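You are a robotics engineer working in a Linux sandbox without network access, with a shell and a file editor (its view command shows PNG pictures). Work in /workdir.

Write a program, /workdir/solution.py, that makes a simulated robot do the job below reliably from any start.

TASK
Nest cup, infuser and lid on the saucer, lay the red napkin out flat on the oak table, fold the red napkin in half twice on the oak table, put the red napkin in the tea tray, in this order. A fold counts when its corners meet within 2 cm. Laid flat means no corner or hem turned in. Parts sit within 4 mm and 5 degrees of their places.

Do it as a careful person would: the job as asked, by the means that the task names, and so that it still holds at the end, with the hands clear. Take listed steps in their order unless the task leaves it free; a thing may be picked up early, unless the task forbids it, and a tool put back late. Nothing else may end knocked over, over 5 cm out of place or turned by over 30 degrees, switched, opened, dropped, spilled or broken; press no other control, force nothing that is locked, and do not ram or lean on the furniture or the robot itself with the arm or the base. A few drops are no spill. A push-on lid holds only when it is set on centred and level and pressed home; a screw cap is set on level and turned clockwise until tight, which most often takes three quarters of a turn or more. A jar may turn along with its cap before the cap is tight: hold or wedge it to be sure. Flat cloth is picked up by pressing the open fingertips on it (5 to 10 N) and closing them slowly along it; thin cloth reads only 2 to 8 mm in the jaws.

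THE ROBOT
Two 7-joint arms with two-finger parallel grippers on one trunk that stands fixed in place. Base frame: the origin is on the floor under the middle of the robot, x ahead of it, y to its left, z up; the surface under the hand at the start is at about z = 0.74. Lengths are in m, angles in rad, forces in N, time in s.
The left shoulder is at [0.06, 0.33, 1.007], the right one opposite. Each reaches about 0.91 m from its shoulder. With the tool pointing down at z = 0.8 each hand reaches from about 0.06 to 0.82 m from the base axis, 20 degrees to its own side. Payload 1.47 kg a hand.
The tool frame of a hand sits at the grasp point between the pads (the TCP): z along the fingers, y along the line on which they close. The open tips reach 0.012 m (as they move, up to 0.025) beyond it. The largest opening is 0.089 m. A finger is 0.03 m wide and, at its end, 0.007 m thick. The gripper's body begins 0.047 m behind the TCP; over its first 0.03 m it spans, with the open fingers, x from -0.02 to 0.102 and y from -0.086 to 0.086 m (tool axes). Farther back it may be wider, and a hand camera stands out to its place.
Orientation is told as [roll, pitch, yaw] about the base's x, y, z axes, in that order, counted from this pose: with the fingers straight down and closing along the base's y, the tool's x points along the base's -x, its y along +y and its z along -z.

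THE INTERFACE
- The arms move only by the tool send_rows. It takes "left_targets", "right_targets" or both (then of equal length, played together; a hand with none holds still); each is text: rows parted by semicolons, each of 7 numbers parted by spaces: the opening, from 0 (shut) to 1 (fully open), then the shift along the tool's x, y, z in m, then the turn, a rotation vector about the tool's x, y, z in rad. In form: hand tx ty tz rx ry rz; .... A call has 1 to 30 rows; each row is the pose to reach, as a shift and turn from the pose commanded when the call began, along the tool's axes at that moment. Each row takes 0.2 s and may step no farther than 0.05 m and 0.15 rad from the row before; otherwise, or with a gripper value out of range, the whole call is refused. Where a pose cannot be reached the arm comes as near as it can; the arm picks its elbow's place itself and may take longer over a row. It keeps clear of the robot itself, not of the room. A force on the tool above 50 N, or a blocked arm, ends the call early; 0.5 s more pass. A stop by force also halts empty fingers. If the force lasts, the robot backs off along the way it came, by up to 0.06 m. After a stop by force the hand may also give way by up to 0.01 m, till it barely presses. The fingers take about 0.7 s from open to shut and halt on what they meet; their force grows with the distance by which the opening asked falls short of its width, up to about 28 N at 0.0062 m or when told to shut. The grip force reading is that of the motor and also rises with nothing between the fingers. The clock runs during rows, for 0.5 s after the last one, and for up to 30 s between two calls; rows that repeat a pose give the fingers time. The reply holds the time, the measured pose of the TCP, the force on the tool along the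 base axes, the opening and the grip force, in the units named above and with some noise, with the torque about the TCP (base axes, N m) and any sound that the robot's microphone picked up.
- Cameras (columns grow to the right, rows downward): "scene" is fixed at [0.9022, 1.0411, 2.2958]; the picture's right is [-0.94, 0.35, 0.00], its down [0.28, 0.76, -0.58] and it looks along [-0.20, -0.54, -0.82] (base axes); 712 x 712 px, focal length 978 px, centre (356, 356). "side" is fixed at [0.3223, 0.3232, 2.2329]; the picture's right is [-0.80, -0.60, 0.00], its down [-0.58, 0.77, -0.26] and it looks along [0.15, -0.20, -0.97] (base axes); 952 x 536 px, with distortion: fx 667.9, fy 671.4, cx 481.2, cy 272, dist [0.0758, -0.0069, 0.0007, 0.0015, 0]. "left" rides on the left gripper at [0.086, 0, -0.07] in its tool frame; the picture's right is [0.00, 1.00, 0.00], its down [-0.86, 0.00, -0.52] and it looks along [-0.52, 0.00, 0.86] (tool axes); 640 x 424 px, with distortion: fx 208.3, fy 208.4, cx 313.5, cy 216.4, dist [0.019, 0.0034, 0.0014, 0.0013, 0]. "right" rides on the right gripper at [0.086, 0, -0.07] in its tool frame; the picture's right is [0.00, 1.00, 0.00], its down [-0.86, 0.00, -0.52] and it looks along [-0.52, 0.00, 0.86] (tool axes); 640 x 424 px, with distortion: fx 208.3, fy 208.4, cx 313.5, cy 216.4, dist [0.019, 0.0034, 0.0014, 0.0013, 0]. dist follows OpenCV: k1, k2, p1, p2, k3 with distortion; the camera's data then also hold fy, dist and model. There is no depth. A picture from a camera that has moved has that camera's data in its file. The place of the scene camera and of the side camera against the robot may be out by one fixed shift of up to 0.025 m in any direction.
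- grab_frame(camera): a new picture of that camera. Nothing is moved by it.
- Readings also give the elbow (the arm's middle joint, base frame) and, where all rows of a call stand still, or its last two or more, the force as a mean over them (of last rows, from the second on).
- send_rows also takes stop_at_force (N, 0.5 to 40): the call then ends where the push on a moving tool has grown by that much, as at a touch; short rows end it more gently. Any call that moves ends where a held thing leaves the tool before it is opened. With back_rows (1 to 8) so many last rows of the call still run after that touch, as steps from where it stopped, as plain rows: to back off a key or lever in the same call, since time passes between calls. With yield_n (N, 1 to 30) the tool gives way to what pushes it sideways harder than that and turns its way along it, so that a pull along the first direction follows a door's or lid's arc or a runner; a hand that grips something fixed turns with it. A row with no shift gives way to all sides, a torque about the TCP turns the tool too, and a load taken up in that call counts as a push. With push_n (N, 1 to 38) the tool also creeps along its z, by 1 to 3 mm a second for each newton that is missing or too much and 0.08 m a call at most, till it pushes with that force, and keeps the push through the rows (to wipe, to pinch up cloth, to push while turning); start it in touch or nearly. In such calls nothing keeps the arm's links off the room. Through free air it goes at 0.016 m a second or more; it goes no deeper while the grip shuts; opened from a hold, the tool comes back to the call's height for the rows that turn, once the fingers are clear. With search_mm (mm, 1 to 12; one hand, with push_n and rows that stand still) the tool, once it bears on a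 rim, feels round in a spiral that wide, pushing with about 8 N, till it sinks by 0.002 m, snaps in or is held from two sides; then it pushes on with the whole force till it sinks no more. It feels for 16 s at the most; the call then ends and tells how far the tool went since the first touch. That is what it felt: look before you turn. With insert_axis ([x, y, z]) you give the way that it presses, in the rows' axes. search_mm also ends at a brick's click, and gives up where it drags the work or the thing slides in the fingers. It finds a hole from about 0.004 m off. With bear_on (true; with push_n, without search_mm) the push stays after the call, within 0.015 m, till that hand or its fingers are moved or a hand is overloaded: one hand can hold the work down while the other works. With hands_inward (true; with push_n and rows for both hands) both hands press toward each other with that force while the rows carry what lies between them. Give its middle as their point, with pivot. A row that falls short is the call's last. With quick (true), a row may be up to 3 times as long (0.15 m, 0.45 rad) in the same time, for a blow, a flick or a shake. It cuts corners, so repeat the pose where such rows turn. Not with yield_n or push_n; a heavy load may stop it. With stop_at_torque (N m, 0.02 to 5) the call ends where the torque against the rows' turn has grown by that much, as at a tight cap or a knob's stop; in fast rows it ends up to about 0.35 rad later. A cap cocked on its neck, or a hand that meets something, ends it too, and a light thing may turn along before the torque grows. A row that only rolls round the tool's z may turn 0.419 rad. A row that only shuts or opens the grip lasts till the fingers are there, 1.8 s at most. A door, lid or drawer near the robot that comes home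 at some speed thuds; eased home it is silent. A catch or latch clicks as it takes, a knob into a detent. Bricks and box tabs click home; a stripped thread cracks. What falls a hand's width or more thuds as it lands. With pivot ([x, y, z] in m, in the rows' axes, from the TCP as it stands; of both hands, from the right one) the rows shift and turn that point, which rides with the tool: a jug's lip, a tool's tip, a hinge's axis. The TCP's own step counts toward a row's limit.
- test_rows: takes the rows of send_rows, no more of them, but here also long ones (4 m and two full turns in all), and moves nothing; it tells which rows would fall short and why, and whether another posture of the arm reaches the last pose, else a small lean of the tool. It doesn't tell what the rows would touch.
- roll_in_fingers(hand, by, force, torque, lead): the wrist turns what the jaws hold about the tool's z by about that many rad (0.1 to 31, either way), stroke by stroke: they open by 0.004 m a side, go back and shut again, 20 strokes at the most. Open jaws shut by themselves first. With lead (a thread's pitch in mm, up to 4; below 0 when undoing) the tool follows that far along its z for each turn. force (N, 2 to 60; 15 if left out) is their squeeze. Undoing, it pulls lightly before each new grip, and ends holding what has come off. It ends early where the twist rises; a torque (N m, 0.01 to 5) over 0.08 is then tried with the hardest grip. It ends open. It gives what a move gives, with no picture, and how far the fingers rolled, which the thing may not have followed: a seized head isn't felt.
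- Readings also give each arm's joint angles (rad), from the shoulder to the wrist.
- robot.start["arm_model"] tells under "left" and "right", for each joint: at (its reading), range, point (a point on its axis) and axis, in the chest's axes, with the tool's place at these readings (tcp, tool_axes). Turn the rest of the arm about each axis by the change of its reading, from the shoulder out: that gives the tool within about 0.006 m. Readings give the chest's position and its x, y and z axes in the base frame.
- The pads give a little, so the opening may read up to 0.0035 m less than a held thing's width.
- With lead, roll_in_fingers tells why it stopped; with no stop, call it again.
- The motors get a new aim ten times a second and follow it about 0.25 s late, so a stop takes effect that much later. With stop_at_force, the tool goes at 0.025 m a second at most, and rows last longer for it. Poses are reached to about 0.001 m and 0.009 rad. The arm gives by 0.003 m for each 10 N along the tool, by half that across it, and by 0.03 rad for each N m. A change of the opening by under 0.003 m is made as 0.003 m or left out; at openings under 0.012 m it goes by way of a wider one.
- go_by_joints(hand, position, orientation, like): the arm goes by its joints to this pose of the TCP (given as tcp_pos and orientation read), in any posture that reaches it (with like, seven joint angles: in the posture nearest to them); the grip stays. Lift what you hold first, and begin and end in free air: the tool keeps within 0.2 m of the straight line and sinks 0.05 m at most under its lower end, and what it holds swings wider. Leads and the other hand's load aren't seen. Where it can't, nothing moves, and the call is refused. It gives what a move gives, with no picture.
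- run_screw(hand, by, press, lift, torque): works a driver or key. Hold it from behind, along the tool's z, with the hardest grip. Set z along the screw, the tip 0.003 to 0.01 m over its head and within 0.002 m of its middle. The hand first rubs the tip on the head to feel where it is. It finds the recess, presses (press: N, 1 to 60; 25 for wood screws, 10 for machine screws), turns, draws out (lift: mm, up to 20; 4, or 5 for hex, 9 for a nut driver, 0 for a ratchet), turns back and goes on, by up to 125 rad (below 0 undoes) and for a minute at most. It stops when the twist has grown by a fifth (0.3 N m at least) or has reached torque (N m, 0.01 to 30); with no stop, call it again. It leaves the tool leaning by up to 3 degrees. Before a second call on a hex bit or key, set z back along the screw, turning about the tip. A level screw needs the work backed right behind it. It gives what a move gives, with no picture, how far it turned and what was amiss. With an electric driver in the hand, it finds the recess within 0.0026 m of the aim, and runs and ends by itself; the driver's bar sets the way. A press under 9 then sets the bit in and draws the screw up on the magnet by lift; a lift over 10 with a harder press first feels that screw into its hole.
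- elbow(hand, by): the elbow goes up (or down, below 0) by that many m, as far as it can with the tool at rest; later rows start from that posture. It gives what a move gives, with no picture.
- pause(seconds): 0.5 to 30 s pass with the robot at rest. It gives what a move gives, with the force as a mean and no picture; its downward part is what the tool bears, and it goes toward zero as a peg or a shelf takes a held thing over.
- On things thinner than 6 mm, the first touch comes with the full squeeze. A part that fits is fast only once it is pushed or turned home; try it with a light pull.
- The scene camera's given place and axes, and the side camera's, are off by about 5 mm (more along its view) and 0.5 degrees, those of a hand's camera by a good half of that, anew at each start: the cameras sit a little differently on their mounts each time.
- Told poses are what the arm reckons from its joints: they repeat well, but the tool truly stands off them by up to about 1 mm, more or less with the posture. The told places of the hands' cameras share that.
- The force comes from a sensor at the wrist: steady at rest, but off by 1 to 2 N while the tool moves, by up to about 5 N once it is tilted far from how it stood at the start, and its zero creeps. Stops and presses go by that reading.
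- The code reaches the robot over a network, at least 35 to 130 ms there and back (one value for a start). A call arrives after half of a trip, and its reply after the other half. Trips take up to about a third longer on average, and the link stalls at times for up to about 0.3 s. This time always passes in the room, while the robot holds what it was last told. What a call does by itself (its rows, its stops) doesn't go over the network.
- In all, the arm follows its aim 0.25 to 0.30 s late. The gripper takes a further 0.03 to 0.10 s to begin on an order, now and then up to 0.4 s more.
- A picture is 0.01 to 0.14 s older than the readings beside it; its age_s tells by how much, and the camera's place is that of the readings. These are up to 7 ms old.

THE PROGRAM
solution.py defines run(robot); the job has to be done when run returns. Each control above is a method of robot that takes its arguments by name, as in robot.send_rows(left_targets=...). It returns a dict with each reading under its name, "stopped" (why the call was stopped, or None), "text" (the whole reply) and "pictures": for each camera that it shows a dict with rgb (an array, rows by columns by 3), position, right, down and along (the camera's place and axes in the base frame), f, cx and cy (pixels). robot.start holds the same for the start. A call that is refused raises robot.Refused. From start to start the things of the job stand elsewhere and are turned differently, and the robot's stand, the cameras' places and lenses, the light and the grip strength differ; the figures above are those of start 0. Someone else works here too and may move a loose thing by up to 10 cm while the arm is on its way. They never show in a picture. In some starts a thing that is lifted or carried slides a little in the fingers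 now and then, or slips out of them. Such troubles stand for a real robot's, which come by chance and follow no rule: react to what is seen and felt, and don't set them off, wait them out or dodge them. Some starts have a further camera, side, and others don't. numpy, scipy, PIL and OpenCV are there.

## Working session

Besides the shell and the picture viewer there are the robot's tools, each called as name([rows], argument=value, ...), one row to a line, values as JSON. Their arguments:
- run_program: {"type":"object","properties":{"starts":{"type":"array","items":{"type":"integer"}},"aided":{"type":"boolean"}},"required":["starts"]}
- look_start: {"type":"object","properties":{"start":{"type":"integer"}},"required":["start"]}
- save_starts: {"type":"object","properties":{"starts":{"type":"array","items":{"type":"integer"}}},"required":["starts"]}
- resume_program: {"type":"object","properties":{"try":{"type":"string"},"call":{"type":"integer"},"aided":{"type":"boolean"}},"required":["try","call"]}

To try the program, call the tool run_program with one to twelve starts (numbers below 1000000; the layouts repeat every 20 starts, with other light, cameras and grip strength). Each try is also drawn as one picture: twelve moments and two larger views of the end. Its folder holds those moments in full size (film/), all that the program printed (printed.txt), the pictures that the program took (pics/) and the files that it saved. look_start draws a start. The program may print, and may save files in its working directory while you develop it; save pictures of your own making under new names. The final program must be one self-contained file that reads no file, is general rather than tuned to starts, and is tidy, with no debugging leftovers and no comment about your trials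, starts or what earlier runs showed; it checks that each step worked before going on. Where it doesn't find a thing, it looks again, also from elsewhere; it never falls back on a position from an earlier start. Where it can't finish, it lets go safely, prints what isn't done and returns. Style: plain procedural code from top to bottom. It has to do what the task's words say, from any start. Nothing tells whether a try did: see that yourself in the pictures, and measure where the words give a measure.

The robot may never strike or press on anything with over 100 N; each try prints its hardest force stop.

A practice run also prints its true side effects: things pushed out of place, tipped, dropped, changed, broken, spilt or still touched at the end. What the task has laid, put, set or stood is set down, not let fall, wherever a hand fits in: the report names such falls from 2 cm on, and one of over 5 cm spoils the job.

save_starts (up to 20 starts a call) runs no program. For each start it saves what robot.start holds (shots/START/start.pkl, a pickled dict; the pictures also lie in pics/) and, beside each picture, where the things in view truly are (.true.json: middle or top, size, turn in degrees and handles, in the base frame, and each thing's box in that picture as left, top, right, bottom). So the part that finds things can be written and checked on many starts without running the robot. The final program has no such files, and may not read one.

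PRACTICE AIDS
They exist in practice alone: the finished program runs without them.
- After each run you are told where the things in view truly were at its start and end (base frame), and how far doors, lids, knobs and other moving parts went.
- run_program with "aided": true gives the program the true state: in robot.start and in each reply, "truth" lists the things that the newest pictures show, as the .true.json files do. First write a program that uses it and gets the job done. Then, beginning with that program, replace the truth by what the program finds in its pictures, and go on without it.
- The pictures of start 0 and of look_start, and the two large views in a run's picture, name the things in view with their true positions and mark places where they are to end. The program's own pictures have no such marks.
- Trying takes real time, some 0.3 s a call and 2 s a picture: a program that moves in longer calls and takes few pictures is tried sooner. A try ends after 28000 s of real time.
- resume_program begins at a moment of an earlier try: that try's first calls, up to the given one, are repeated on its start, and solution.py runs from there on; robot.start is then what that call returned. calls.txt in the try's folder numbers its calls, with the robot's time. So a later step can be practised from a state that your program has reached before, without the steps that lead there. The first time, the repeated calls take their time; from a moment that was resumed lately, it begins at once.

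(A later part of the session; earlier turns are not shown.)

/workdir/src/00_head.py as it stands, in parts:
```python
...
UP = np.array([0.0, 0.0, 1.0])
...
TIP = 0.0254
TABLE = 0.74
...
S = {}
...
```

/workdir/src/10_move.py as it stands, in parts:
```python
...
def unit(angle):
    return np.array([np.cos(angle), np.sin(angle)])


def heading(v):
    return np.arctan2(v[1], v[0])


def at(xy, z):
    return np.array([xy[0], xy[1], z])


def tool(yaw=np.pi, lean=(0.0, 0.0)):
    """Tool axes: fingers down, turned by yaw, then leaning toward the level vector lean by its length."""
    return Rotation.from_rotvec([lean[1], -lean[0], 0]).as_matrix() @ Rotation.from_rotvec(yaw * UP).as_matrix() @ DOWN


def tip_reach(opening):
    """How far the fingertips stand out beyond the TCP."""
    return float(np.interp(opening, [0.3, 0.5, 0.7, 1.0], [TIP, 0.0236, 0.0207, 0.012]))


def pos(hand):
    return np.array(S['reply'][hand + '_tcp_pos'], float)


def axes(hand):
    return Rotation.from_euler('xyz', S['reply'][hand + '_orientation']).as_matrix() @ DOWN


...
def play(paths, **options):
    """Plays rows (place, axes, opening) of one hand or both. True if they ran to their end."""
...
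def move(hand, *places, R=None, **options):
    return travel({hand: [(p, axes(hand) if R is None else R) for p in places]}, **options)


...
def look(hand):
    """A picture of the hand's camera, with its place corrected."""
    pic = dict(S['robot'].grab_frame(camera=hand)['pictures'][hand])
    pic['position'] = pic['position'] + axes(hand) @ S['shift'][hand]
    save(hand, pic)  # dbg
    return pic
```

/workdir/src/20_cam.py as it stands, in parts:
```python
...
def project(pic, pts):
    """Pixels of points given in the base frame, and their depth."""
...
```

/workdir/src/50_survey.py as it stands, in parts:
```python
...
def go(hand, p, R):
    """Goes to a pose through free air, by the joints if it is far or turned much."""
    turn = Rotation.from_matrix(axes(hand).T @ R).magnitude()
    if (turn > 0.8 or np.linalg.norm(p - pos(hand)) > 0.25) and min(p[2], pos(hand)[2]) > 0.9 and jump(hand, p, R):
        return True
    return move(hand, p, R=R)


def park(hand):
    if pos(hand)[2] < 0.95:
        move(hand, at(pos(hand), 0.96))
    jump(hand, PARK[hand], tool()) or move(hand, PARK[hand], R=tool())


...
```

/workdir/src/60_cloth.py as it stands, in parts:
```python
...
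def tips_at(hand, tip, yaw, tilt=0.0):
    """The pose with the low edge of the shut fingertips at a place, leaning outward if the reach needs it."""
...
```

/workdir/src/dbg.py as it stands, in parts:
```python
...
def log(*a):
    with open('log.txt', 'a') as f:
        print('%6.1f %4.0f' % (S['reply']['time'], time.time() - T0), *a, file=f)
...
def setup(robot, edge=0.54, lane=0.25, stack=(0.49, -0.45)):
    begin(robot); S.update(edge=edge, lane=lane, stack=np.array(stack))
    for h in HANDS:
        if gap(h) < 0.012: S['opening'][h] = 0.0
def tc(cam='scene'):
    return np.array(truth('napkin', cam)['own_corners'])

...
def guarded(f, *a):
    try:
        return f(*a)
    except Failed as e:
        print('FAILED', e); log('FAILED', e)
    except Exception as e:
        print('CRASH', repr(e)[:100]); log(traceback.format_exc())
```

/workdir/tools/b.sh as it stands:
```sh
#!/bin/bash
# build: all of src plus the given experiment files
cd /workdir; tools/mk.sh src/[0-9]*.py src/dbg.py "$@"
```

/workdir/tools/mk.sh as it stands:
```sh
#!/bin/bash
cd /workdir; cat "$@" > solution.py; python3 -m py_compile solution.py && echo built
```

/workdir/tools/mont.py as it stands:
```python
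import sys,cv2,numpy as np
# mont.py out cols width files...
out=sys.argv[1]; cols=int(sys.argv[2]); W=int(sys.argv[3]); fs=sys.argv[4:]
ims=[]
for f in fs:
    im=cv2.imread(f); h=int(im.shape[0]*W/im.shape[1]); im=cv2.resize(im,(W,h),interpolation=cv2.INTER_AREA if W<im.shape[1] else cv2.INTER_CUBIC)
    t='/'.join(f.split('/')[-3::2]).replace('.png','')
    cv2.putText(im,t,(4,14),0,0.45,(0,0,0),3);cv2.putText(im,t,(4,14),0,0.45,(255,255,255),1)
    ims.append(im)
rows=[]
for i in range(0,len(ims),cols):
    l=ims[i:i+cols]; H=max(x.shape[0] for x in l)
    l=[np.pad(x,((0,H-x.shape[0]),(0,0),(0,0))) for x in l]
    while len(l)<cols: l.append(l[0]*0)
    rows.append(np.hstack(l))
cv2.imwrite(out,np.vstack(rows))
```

View /workdir/view/m.png

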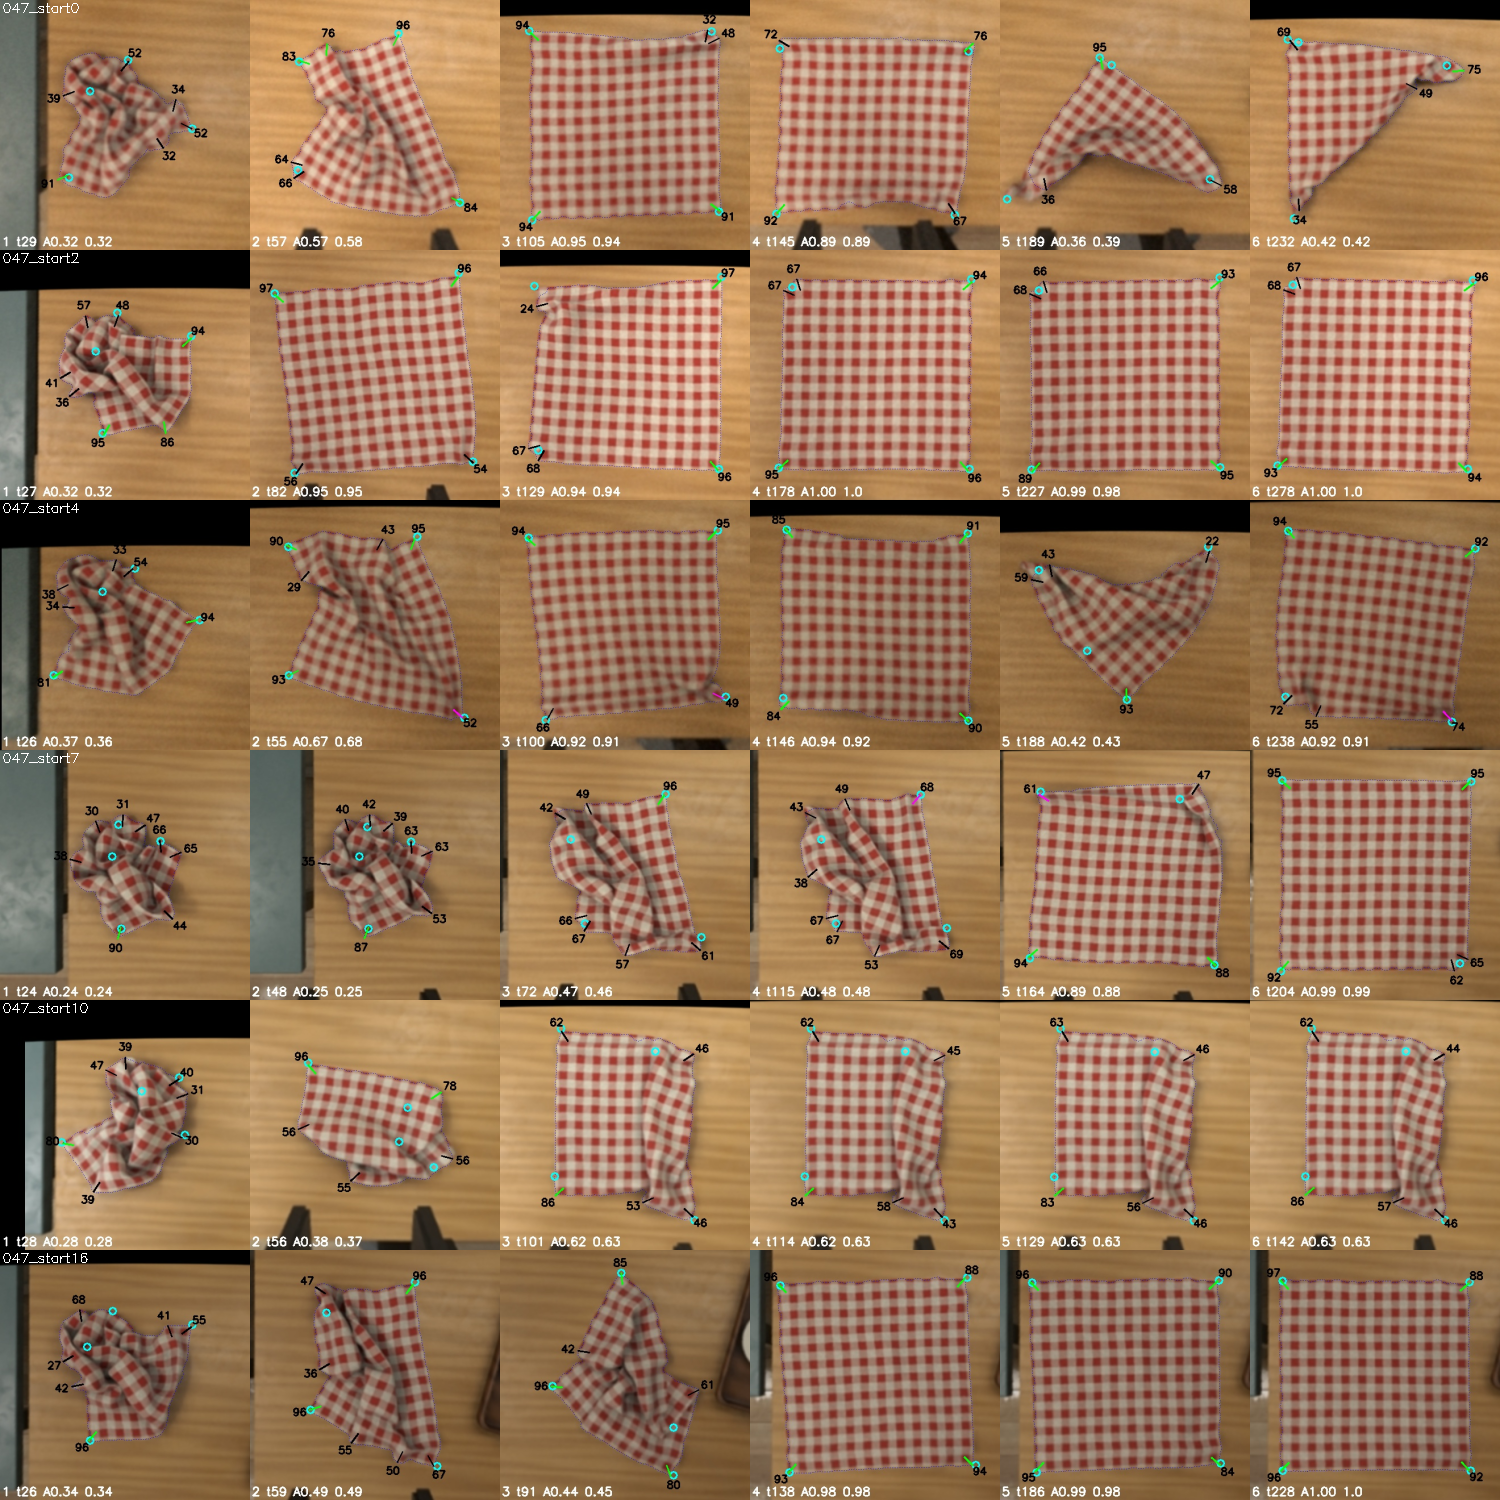

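```bash
cd /workdir && cat tools/crop.py tools/pick.py; grep TRUE runs/047_start2/log.txt | sed -E 's/ +/ /g' | cut -c1-260 | tail -12; grep TRUE runs/047_start16/log.txt | sed -E 's/ +/ /g' | cut -c1-260 | tail -8; python3 - <<'E'
import cv2,numpy as np
ims=[]
for f,(x,y) in (('047_start2/v03',(20,20)),('047_start2/v04',(20,20)),('047_start2/v06',(20,20)),('047_start16/v05',(300,20)),('047_start16/v06',(300,20)),('047_start7/v06',(300,300))):
    im=cv2.imread('runs/%s.jpg'%f)[y:y+120,x:x+120]; ims.append(cv2.resize(im,(240,240),interpolation=cv2.INTER_CUBIC))
cv2.imwrite('view/m.png',np.hstack(ims))
E
```

```text
import sys,cv2,numpy as np
# crop.py out cols x0 y0 x1 y1 scale files
out=sys.argv[1]; cols=int(sys.argv[2]); x0,y0,x1,y1=map(int,sys.argv[3:7]); s=float(sys.argv[7]); fs=sys.argv[8:]
ims=[]
for f in fs:
    im=cv2.resize(cv2.imread(f)[y0:y1,x0:x1],None,fx=s,fy=s,interpolation=cv2.INTER_CUBIC)
    t=f.split('/')[-1].replace('.png','')
    cv2.putText(im,t,(4,14),0,0.45,(0,0,0),3);cv2.putText(im,t,(4,14),0,0.45,(255,255,255),1)
    ims.append(im)
while len(ims)%cols: ims.append(ims[0]*0)
cv2.imwrite(out,np.vstack([np.hstack(ims[i:i+cols]) for i in range(0,len(ims),cols)]))
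# pick.py RUN_DIR t1 t2 ... : the hand pictures taken nearest to these times -> file names
import sys,glob
d='/workdir/runs/'+sys.argv[1]
sh=[l.split() for l in open(d+'/shots.txt')]
fs={h:[f for f in sorted(glob.glob(d+'/pics/*_%s.png'%h)) if '/000_' not in f] for h in ('left','right')}
idx={'left':0,'right':0}; out=[]
for s in sh:
    out.append((float(s[2]),fs[s[1]][idx[s[1]]])); idx[s[1]]+=1
for t in sys.argv[2:]: print(min(out,key=lambda o:abs(o[0]-float(t)))[1])
 111.6 225 TRUE hang napkin {'centre': [0.262, 0.108, 0.967], 'top_z': 1.099, 'own_corners': [[0.283, 0.261, 1.072], [0.27, -0.061, 1.067], [0.283, -0.043, 0.797], [0.278, 0.251, 0.816]], 'lies_open': 0.1}
 117.2 243 TRUE laid napkin {'centre': [0.498, 0.109, 0.743], 'top_z': 0.762, 'own_corners': [[0.628, 0.266, 0.75], [0.628, -0.059, 0.74], [0.365, -0.052, 0.741], [0.358, 0.26, 0.741]], 'lies_open': 0.83}
 129.2 262 TRUE napkin {'centre': [0.519, 0.107, 0.742], 'top_z': 0.762, 'own_corners': [[0.668, 0.27, 0.743], [0.684, -0.059, 0.741], [0.346, -0.055, 0.741], [0.379, 0.263, 0.741]], 'lies_open': 0.94}
 158.6 326 TRUE hang napkin {'centre': [0.692, 0.099, 0.961], 'top_z': 1.101, 'own_corners': [[0.694, -0.065, 0.802], [0.691, -0.063, 1.067], [0.689, 0.269, 1.071], [0.668, 0.24, 0.812]], 'lies_open': 0.1}
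 164.1 344 TRUE laid napkin {'centre': [0.461, 0.098, 0.743], 'top_z': 0.769, 'own_corners': [[0.62, -0.07, 0.746], [0.326, -0.066, 0.741], [0.329, 0.27, 0.741], [0.606, 0.245, 0.741]], 'lies_open': 0.89}
 178.2 364 TRUE napkin {'centre': [0.439, 0.098, 0.741], 'top_z': 0.748, 'own_corners': [[0.605, -0.069, 0.746], [0.271, -0.066, 0.741], [0.273, 0.27, 0.741], [0.591, 0.246, 0.741]], 'lies_open': 1.0}
 207.2 428 TRUE hang napkin {'centre': [0.691, 0.1, 0.961], 'top_z': 1.103, 'own_corners': [[0.702, -0.064, 0.802], [0.686, -0.061, 1.069], [0.691, 0.266, 1.07], [0.679, 0.246, 0.812]], 'lies_open': 0.09}
 212.8 447 TRUE laid napkin {'centre': [0.462, 0.1, 0.742], 'top_z': 0.764, 'own_corners': [[0.624, -0.068, 0.747], [0.33, -0.065, 0.741], [0.328, 0.266, 0.741], [0.607, 0.249, 0.741]], 'lies_open': 0.91}
 226.7 467 TRUE napkin {'centre': [0.44, 0.101, 0.741], 'top_z': 0.749, 'own_corners': [[0.609, -0.065, 0.747], [0.275, -0.066, 0.741], [0.271, 0.266, 0.741], [0.587, 0.253, 0.741]], 'lies_open': 0.98}
 260.4 540 TRUE hang napkin {'centre': [0.695, 0.098, 0.964], 'top_z': 1.104, 'own_corners': [[0.714, -0.06, 0.802], [0.693, -0.059, 1.064], [0.69, 0.269, 1.071], [0.685, 0.244, 0.812]], 'lies_open': 0.07}
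 266.0 559 TRUE laid napkin {'centre': [0.462, 0.096, 0.742], 'top_z': 0.759, 'own_corners': [[0.622, -0.072, 0.748], [0.33, -0.064, 0.741], [0.329, 0.267, 0.741], [0.606, 0.244, 0.741]], 'lies_open': 0.89}
 278.5 577 TRUE napkin {'centre': [0.444, 0.094, 0.741], 'top_z': 0.749, 'own_corners': [[0.607, -0.077, 0.749], [0.274, -0.068, 0.741], [0.281, 0.267, 0.741], [0.598, 0.24, 0.741]], 'lies_open': 1.0}
 125.1 252 TRUE laid napkin {'centre': [0.461, 0.353, 0.743], 'top_z': 0.769, 'own_corners': [[0.616, 0.52, 0.753], [0.619, 0.191, 0.741], [0.33, 0.187, 0.741], [0.326, 0.506, 0.741]], 'lies_open': 0.87}
 137.5 271 TRUE napkin {'centre': [0.444, 0.355, 0.741], 'top_z': 0.753, 'own_corners': [[0.6, 0.527, 0.753], [0.614, 0.198, 0.741], [0.284, 0.183, 0.741], [0.271, 0.511, 0.741]], 'lies_open': 0.98}
 167.9 333 TRUE hang napkin {'centre': [0.693, 0.341, 0.974], 'top_z': 1.111, 'own_corners': [[0.693, 0.497, 0.806], [0.66, 0.182, 0.833], [0.694, 0.197, 1.071], [0.687, 0.509, 1.072]], 'lies_open': 0.09}
 173.5 353 TRUE laid napkin {'centre': [0.463, 0.349, 0.743], 'top_z': 0.764, 'own_corners': [[0.62, 0.515, 0.752], [0.619, 0.185, 0.742], [0.331, 0.191, 0.745], [0.329, 0.511, 0.741]], 'lies_open': 0.88}
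 185.9 371 TRUE napkin {'centre': [0.445, 0.351, 0.741], 'top_z': 0.752, 'own_corners': [[0.605, 0.519, 0.752], [0.61, 0.19, 0.742], [0.288, 0.187, 0.742], [0.272, 0.511, 0.741]], 'lies_open': 0.98}
 209.9 424 TRUE hang napkin {'centre': [0.693, 0.343, 0.974], 'top_z': 1.114, 'own_corners': [[0.692, 0.5, 0.806], [0.675, 0.175, 0.831], [0.688, 0.192, 1.076], [0.689, 0.514, 1.071]], 'lies_open': 0.08}
 215.7 443 TRUE laid napkin {'centre': [0.463, 0.351, 0.742], 'top_z': 0.76, 'own_corners': [[0.622, 0.515, 0.752], [0.619, 0.186, 0.742], [0.331, 0.186, 0.741], [0.329, 0.516, 0.741]], 'lies_open': 0.9}
 227.7 462 TRUE napkin {'centre': [0.442, 0.351, 0.741], 'top_z': 0.752, 'own_corners': [[0.607, 0.516, 0.752], [0.605, 0.187, 0.742], [0.274, 0.185, 0.742], [0.273, 0.516, 0.742]], 'lies_open': 1.0}
```

View /workdir/view/m.png

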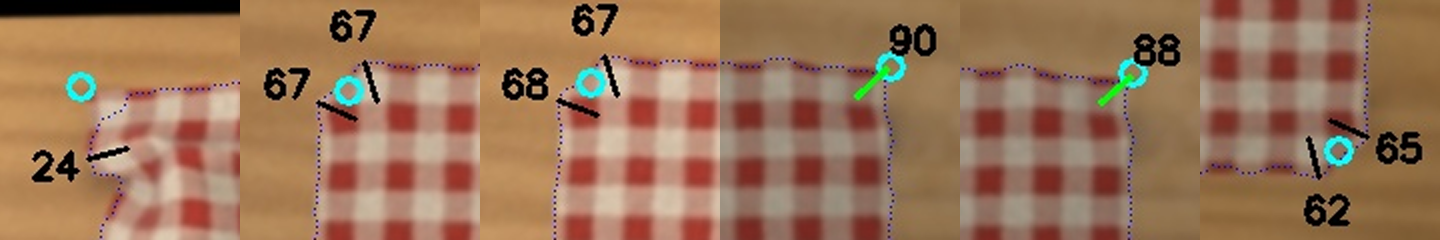

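```bash
cd /workdir && tail -3 runs/047_start2/calls.txt | cut -c1-150; grep lane runs/047_start2/log.txt; cat > exp/c1.py <<'E'
def peek(hand, xy, yaw, lean, d, name):
    R = tool(yaw, unit(yaw) * lean)
    look_dir = R @ np.array([-0.52, 0, 0.86])
    p = at(xy, TABLE) - (R @ np.array([-0.05, 0, 0.99])) * d - R @ [0.086, 0, -0.07]
    go(hand, at(p, max(p[2], 0.92)), R); move(hand, p, R=R, opening=1.0)
    pic = look(hand); uv = project(pic, at(xy, TABLE)[None])[0][0].astype(int)
    im = pic['rgb'][max(uv[1] - 70, 0):uv[1] + 70, max(uv[0] - 90, 0):uv[0] + 90]
    cv2.imwrite(name + '.png', cv2.resize(im, (450, 350), interpolation=cv2.INTER_CUBIC)[:, :, ::-1])
    move(hand, at(p, 0.92))
def job(robot):
    setup(robot, 0.39, 0.1, (0.336, -0.42))
    c = tc(); log(c)
    k = 0
    for xy, hand in ((c[3][:2], 'left'), (c[0][:2], 'right')):
        for yaw, lean in ((np.pi, 0.0), (np.pi + (0.8 if hand == 'left' else -0.8), 0.5)):
            peek(hand, xy, yaw, lean, 0.13, 'pk%d' % k); k += 1
        park(hand)
def run(robot):
    guarded(job, robot)
E
tools/b.sh exp/c1.py
```

```text
138 278.5 s send_rows
139 278.6 s grab_frame
140 278.8 s grab_frame
  22.4   23 lane 0.10312152867043795 -0.14687847132956205 0.392
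built
```

resume_program(try="047_start2", call=140, aided=true)

```text
start 2: the program ran to its end; ended at 308 s after 21 calls; force stops 0; side effects: none; picture: runs/048_start2/film.png
truly, at the start (base frame, m): green cup middle [0.485, -0.415, 0.783], turned -157.0 degrees; steel infuser middle [0.441, -0.314, 0.777], turned -157.0 degrees; green lid middle [0.555, -0.325, 0.761], turned -157.0 degrees; red napkin middle [0.663, 0.242, 0.758], its own corners [[0.692, 0.284, 0.741], [0.76, 0.246, 0.742], [0.719, 0.116, 0.741], [0.548, 0.272, 0.745]], 32% lying open; oak table top [0.624, -0.235, 0.74], turned 90.0 degrees; tea tray top [0.481, -0.357, 0.746], turned 23.0 degrees; tea tray middle [0.481, -0.357, 0.751], turned 23.0 degrees; saucer middle [0.336, -0.42, 0.752], turned -157.0 degrees
truly, at the end (base frame, m): green cup middle [0.485, -0.415, 0.783], turned -157.0 degrees; steel infuser middle [0.441, -0.314, 0.777], turned -157.0 degrees; green lid middle [0.555, -0.325, 0.761], turned -157.0 degrees; red napkin middle [0.444, 0.094, 0.741], its own corners [[0.607, -0.077, 0.749], [0.274, -0.068, 0.741], [0.281, 0.267, 0.741], [0.598, 0.24, 0.741]], 100% lying open; oak table top [0.624, -0.235, 0.74], turned 90.0 degrees; tea tray top [0.481, -0.357, 0.746], turned 23.0 degrees; tea tray middle [0.481, -0.357, 0.751], turned 23.0 degrees; saucer middle [0.336, -0.42, 0.752], turned -157.0 degrees
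```

```bash
cd /workdir && cat runs/048_start2/log.txt | cut -c1-150; python3 tools/mont.py view/m.png 4 380 runs/048_start2/pk?.png
```

```text
 278.8  521 [[ 0.607 -0.077  0.749]
 [ 0.274 -0.068  0.741]
 [ 0.281  0.267  0.741]
 [ 0.598  0.24   0.741]]
```

View /workdir/view/m.png

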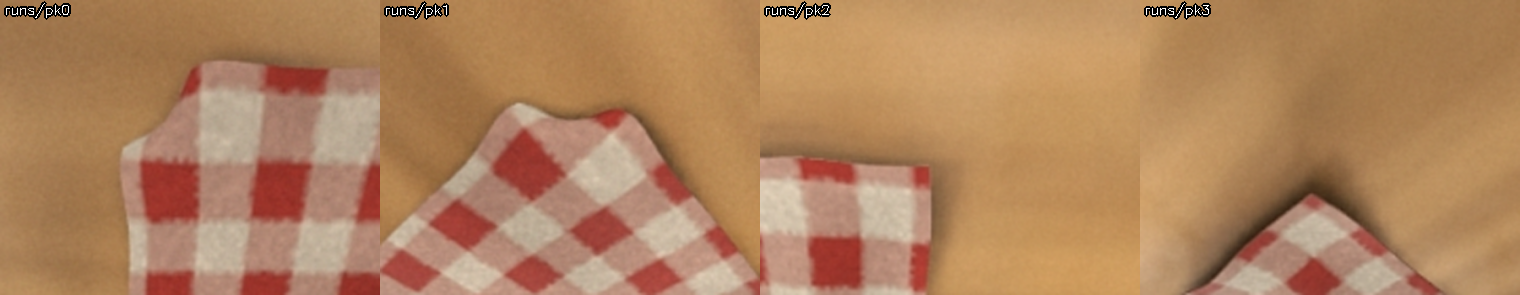

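```bash
cd /workdir && cat > exp/peek.py <<'E'
def peek(hand, xy, name, yaw=np.pi, lean=0.0, d=0.13):
    R = tool(yaw, unit(yaw) * lean)
    p = at(xy, TABLE) - (R @ np.array([-0.05, 0, 0.99])) * d - R @ [0.086, 0, -0.07]
    move(hand, at(pos(hand), max(pos(hand)[2], p[2]))); move(hand, p, R=R, opening=1.0)
    pic = look(hand); uv = project(pic, at(xy, TABLE)[None])[0][0].astype(int)
    im = pic['rgb'][max(uv[1] - 70, 0):uv[1] + 70, max(uv[0] - 90, 0):uv[0] + 90]
    cv2.imwrite(name + '.png', cv2.resize(im, (450, 350), interpolation=cv2.INTER_CUBIC)[:, :, ::-1])
def press(hand, xy, yaw, push, opening=0.0, tilt=0.0):
    S['tilt'][hand] = tilt
    p, R = tips_at(hand, at(xy, TABLE + 0.004), yaw, tilt)
    p = p + (tip_reach(opening) - TIP) * UP
    go(hand, at(p, 0.92), R) if pos(hand)[2] > 0.9 else None
    move(hand, p + 0.03 * UP, p, R=R, opening=opening, step=0.02)
    play({hand: [(pos(hand), axes(hand), opening)] * 6}, push_n=push)
def slide(hand, d, push, n, g0=0.0, g1=None):
    g1 = g0 if g1 is None else g1
    play({hand: [(pos(hand) + at(d, 0) * k / n, axes(hand), g0 + (g1 - g0) * k / n) for k in range(1, n + 1)]}, push_n=push)
def up(hand, h=0.05):
    move(hand, pos(hand) + h * UP)
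E
cat > exp/c2.py <<'E'
def job(robot):
    setup(robot, 0.39, 0.1, (0.336, -0.42))
    c = tc(); log(c.ravel())
    press('right', c[0][:2] + [-0.005, 0.005], np.pi, 5); up('right'); log('pressed', tc().ravel())
    peek('right', c[0][:2], 'pk0'); park('right')
    inw = np.array([-1, -1]) / 2 ** 0.5
    press('left', c[3][:2], heading(inw) + np.pi / 2, 8); slide('left', inw * 0.03, 8, 10); up('left'); c = tc(); log('slid in', c.ravel())
    peek('left', c[3][:2], 'pk1')
def run(robot):
    guarded(job, robot)
E
tools/b.sh exp/peek.py exp/c2.py
```

```text
built
```

resume_program(try="047_start2", call=140, aided=true)

```text
start 2: the program ran to its end; ended at 310 s after 20 calls; force stops 0; side effects: none; picture: runs/049_start2/film.png
truly, at the start (base frame, m): green cup middle [0.485, -0.415, 0.783], turned -157.0 degrees; steel infuser middle [0.441, -0.314, 0.777], turned -157.0 degrees; green lid middle [0.555, -0.325, 0.761], turned -157.0 degrees; red napkin middle [0.663, 0.242, 0.758], its own corners [[0.692, 0.284, 0.741], [0.76, 0.246, 0.742], [0.719, 0.116, 0.741], [0.548, 0.272, 0.745]], 32% lying open; oak table top [0.624, -0.235, 0.74], turned 90.0 degrees; tea tray top [0.481, -0.357, 0.746], turned 23.0 degrees; tea tray middle [0.481, -0.357, 0.751], turned 23.0 degrees; saucer middle [0.336, -0.42, 0.752], turned -157.0 degrees
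truly, at the end (base frame, m): green cup middle [0.485, -0.415, 0.783], turned -157.0 degrees; steel infuser middle [0.441, -0.314, 0.777], turned -157.0 degrees; green lid middle [0.555, -0.325, 0.761], turned -157.0 degrees; red napkin middle [0.444, 0.094, 0.741], its own corners [[0.607, -0.077, 0.745], [0.274, -0.068, 0.741], [0.281, 0.267, 0.741], [0.594, 0.237, 0.741]], 100% lying open; oak table top [0.624, -0.235, 0.74], turned 90.0 degrees; tea tray top [0.481, -0.357, 0.746], turned 23.0 degrees; tea tray middle [0.481, -0.357, 0.751], turned 23.0 degrees; saucer middle [0.336, -0.42, 0.752], turned -157.0 degrees
```

```bash
cd /workdir && cat runs/049_start2/log.txt | cut -c1-150; python3 tools/mont.py view/m.png 4 380 runs/049_start2/pk?.png
```

```text
 278.8    1 [ 0.607 -0.077  0.749  0.274 -0.068  0.741  0.281  0.267  0.741  0.598  0.24   0.741]
 287.7   13 pressed [ 0.607 -0.077  0.745  0.274 -0.068  0.741  0.281  0.267  0.741  0.598  0.24   0.741]
 304.0   30 slid in [ 0.607 -0.077  0.745  0.274 -0.068  0.741  0.281  0.267  0.741  0.594  0.237  0.741]
```

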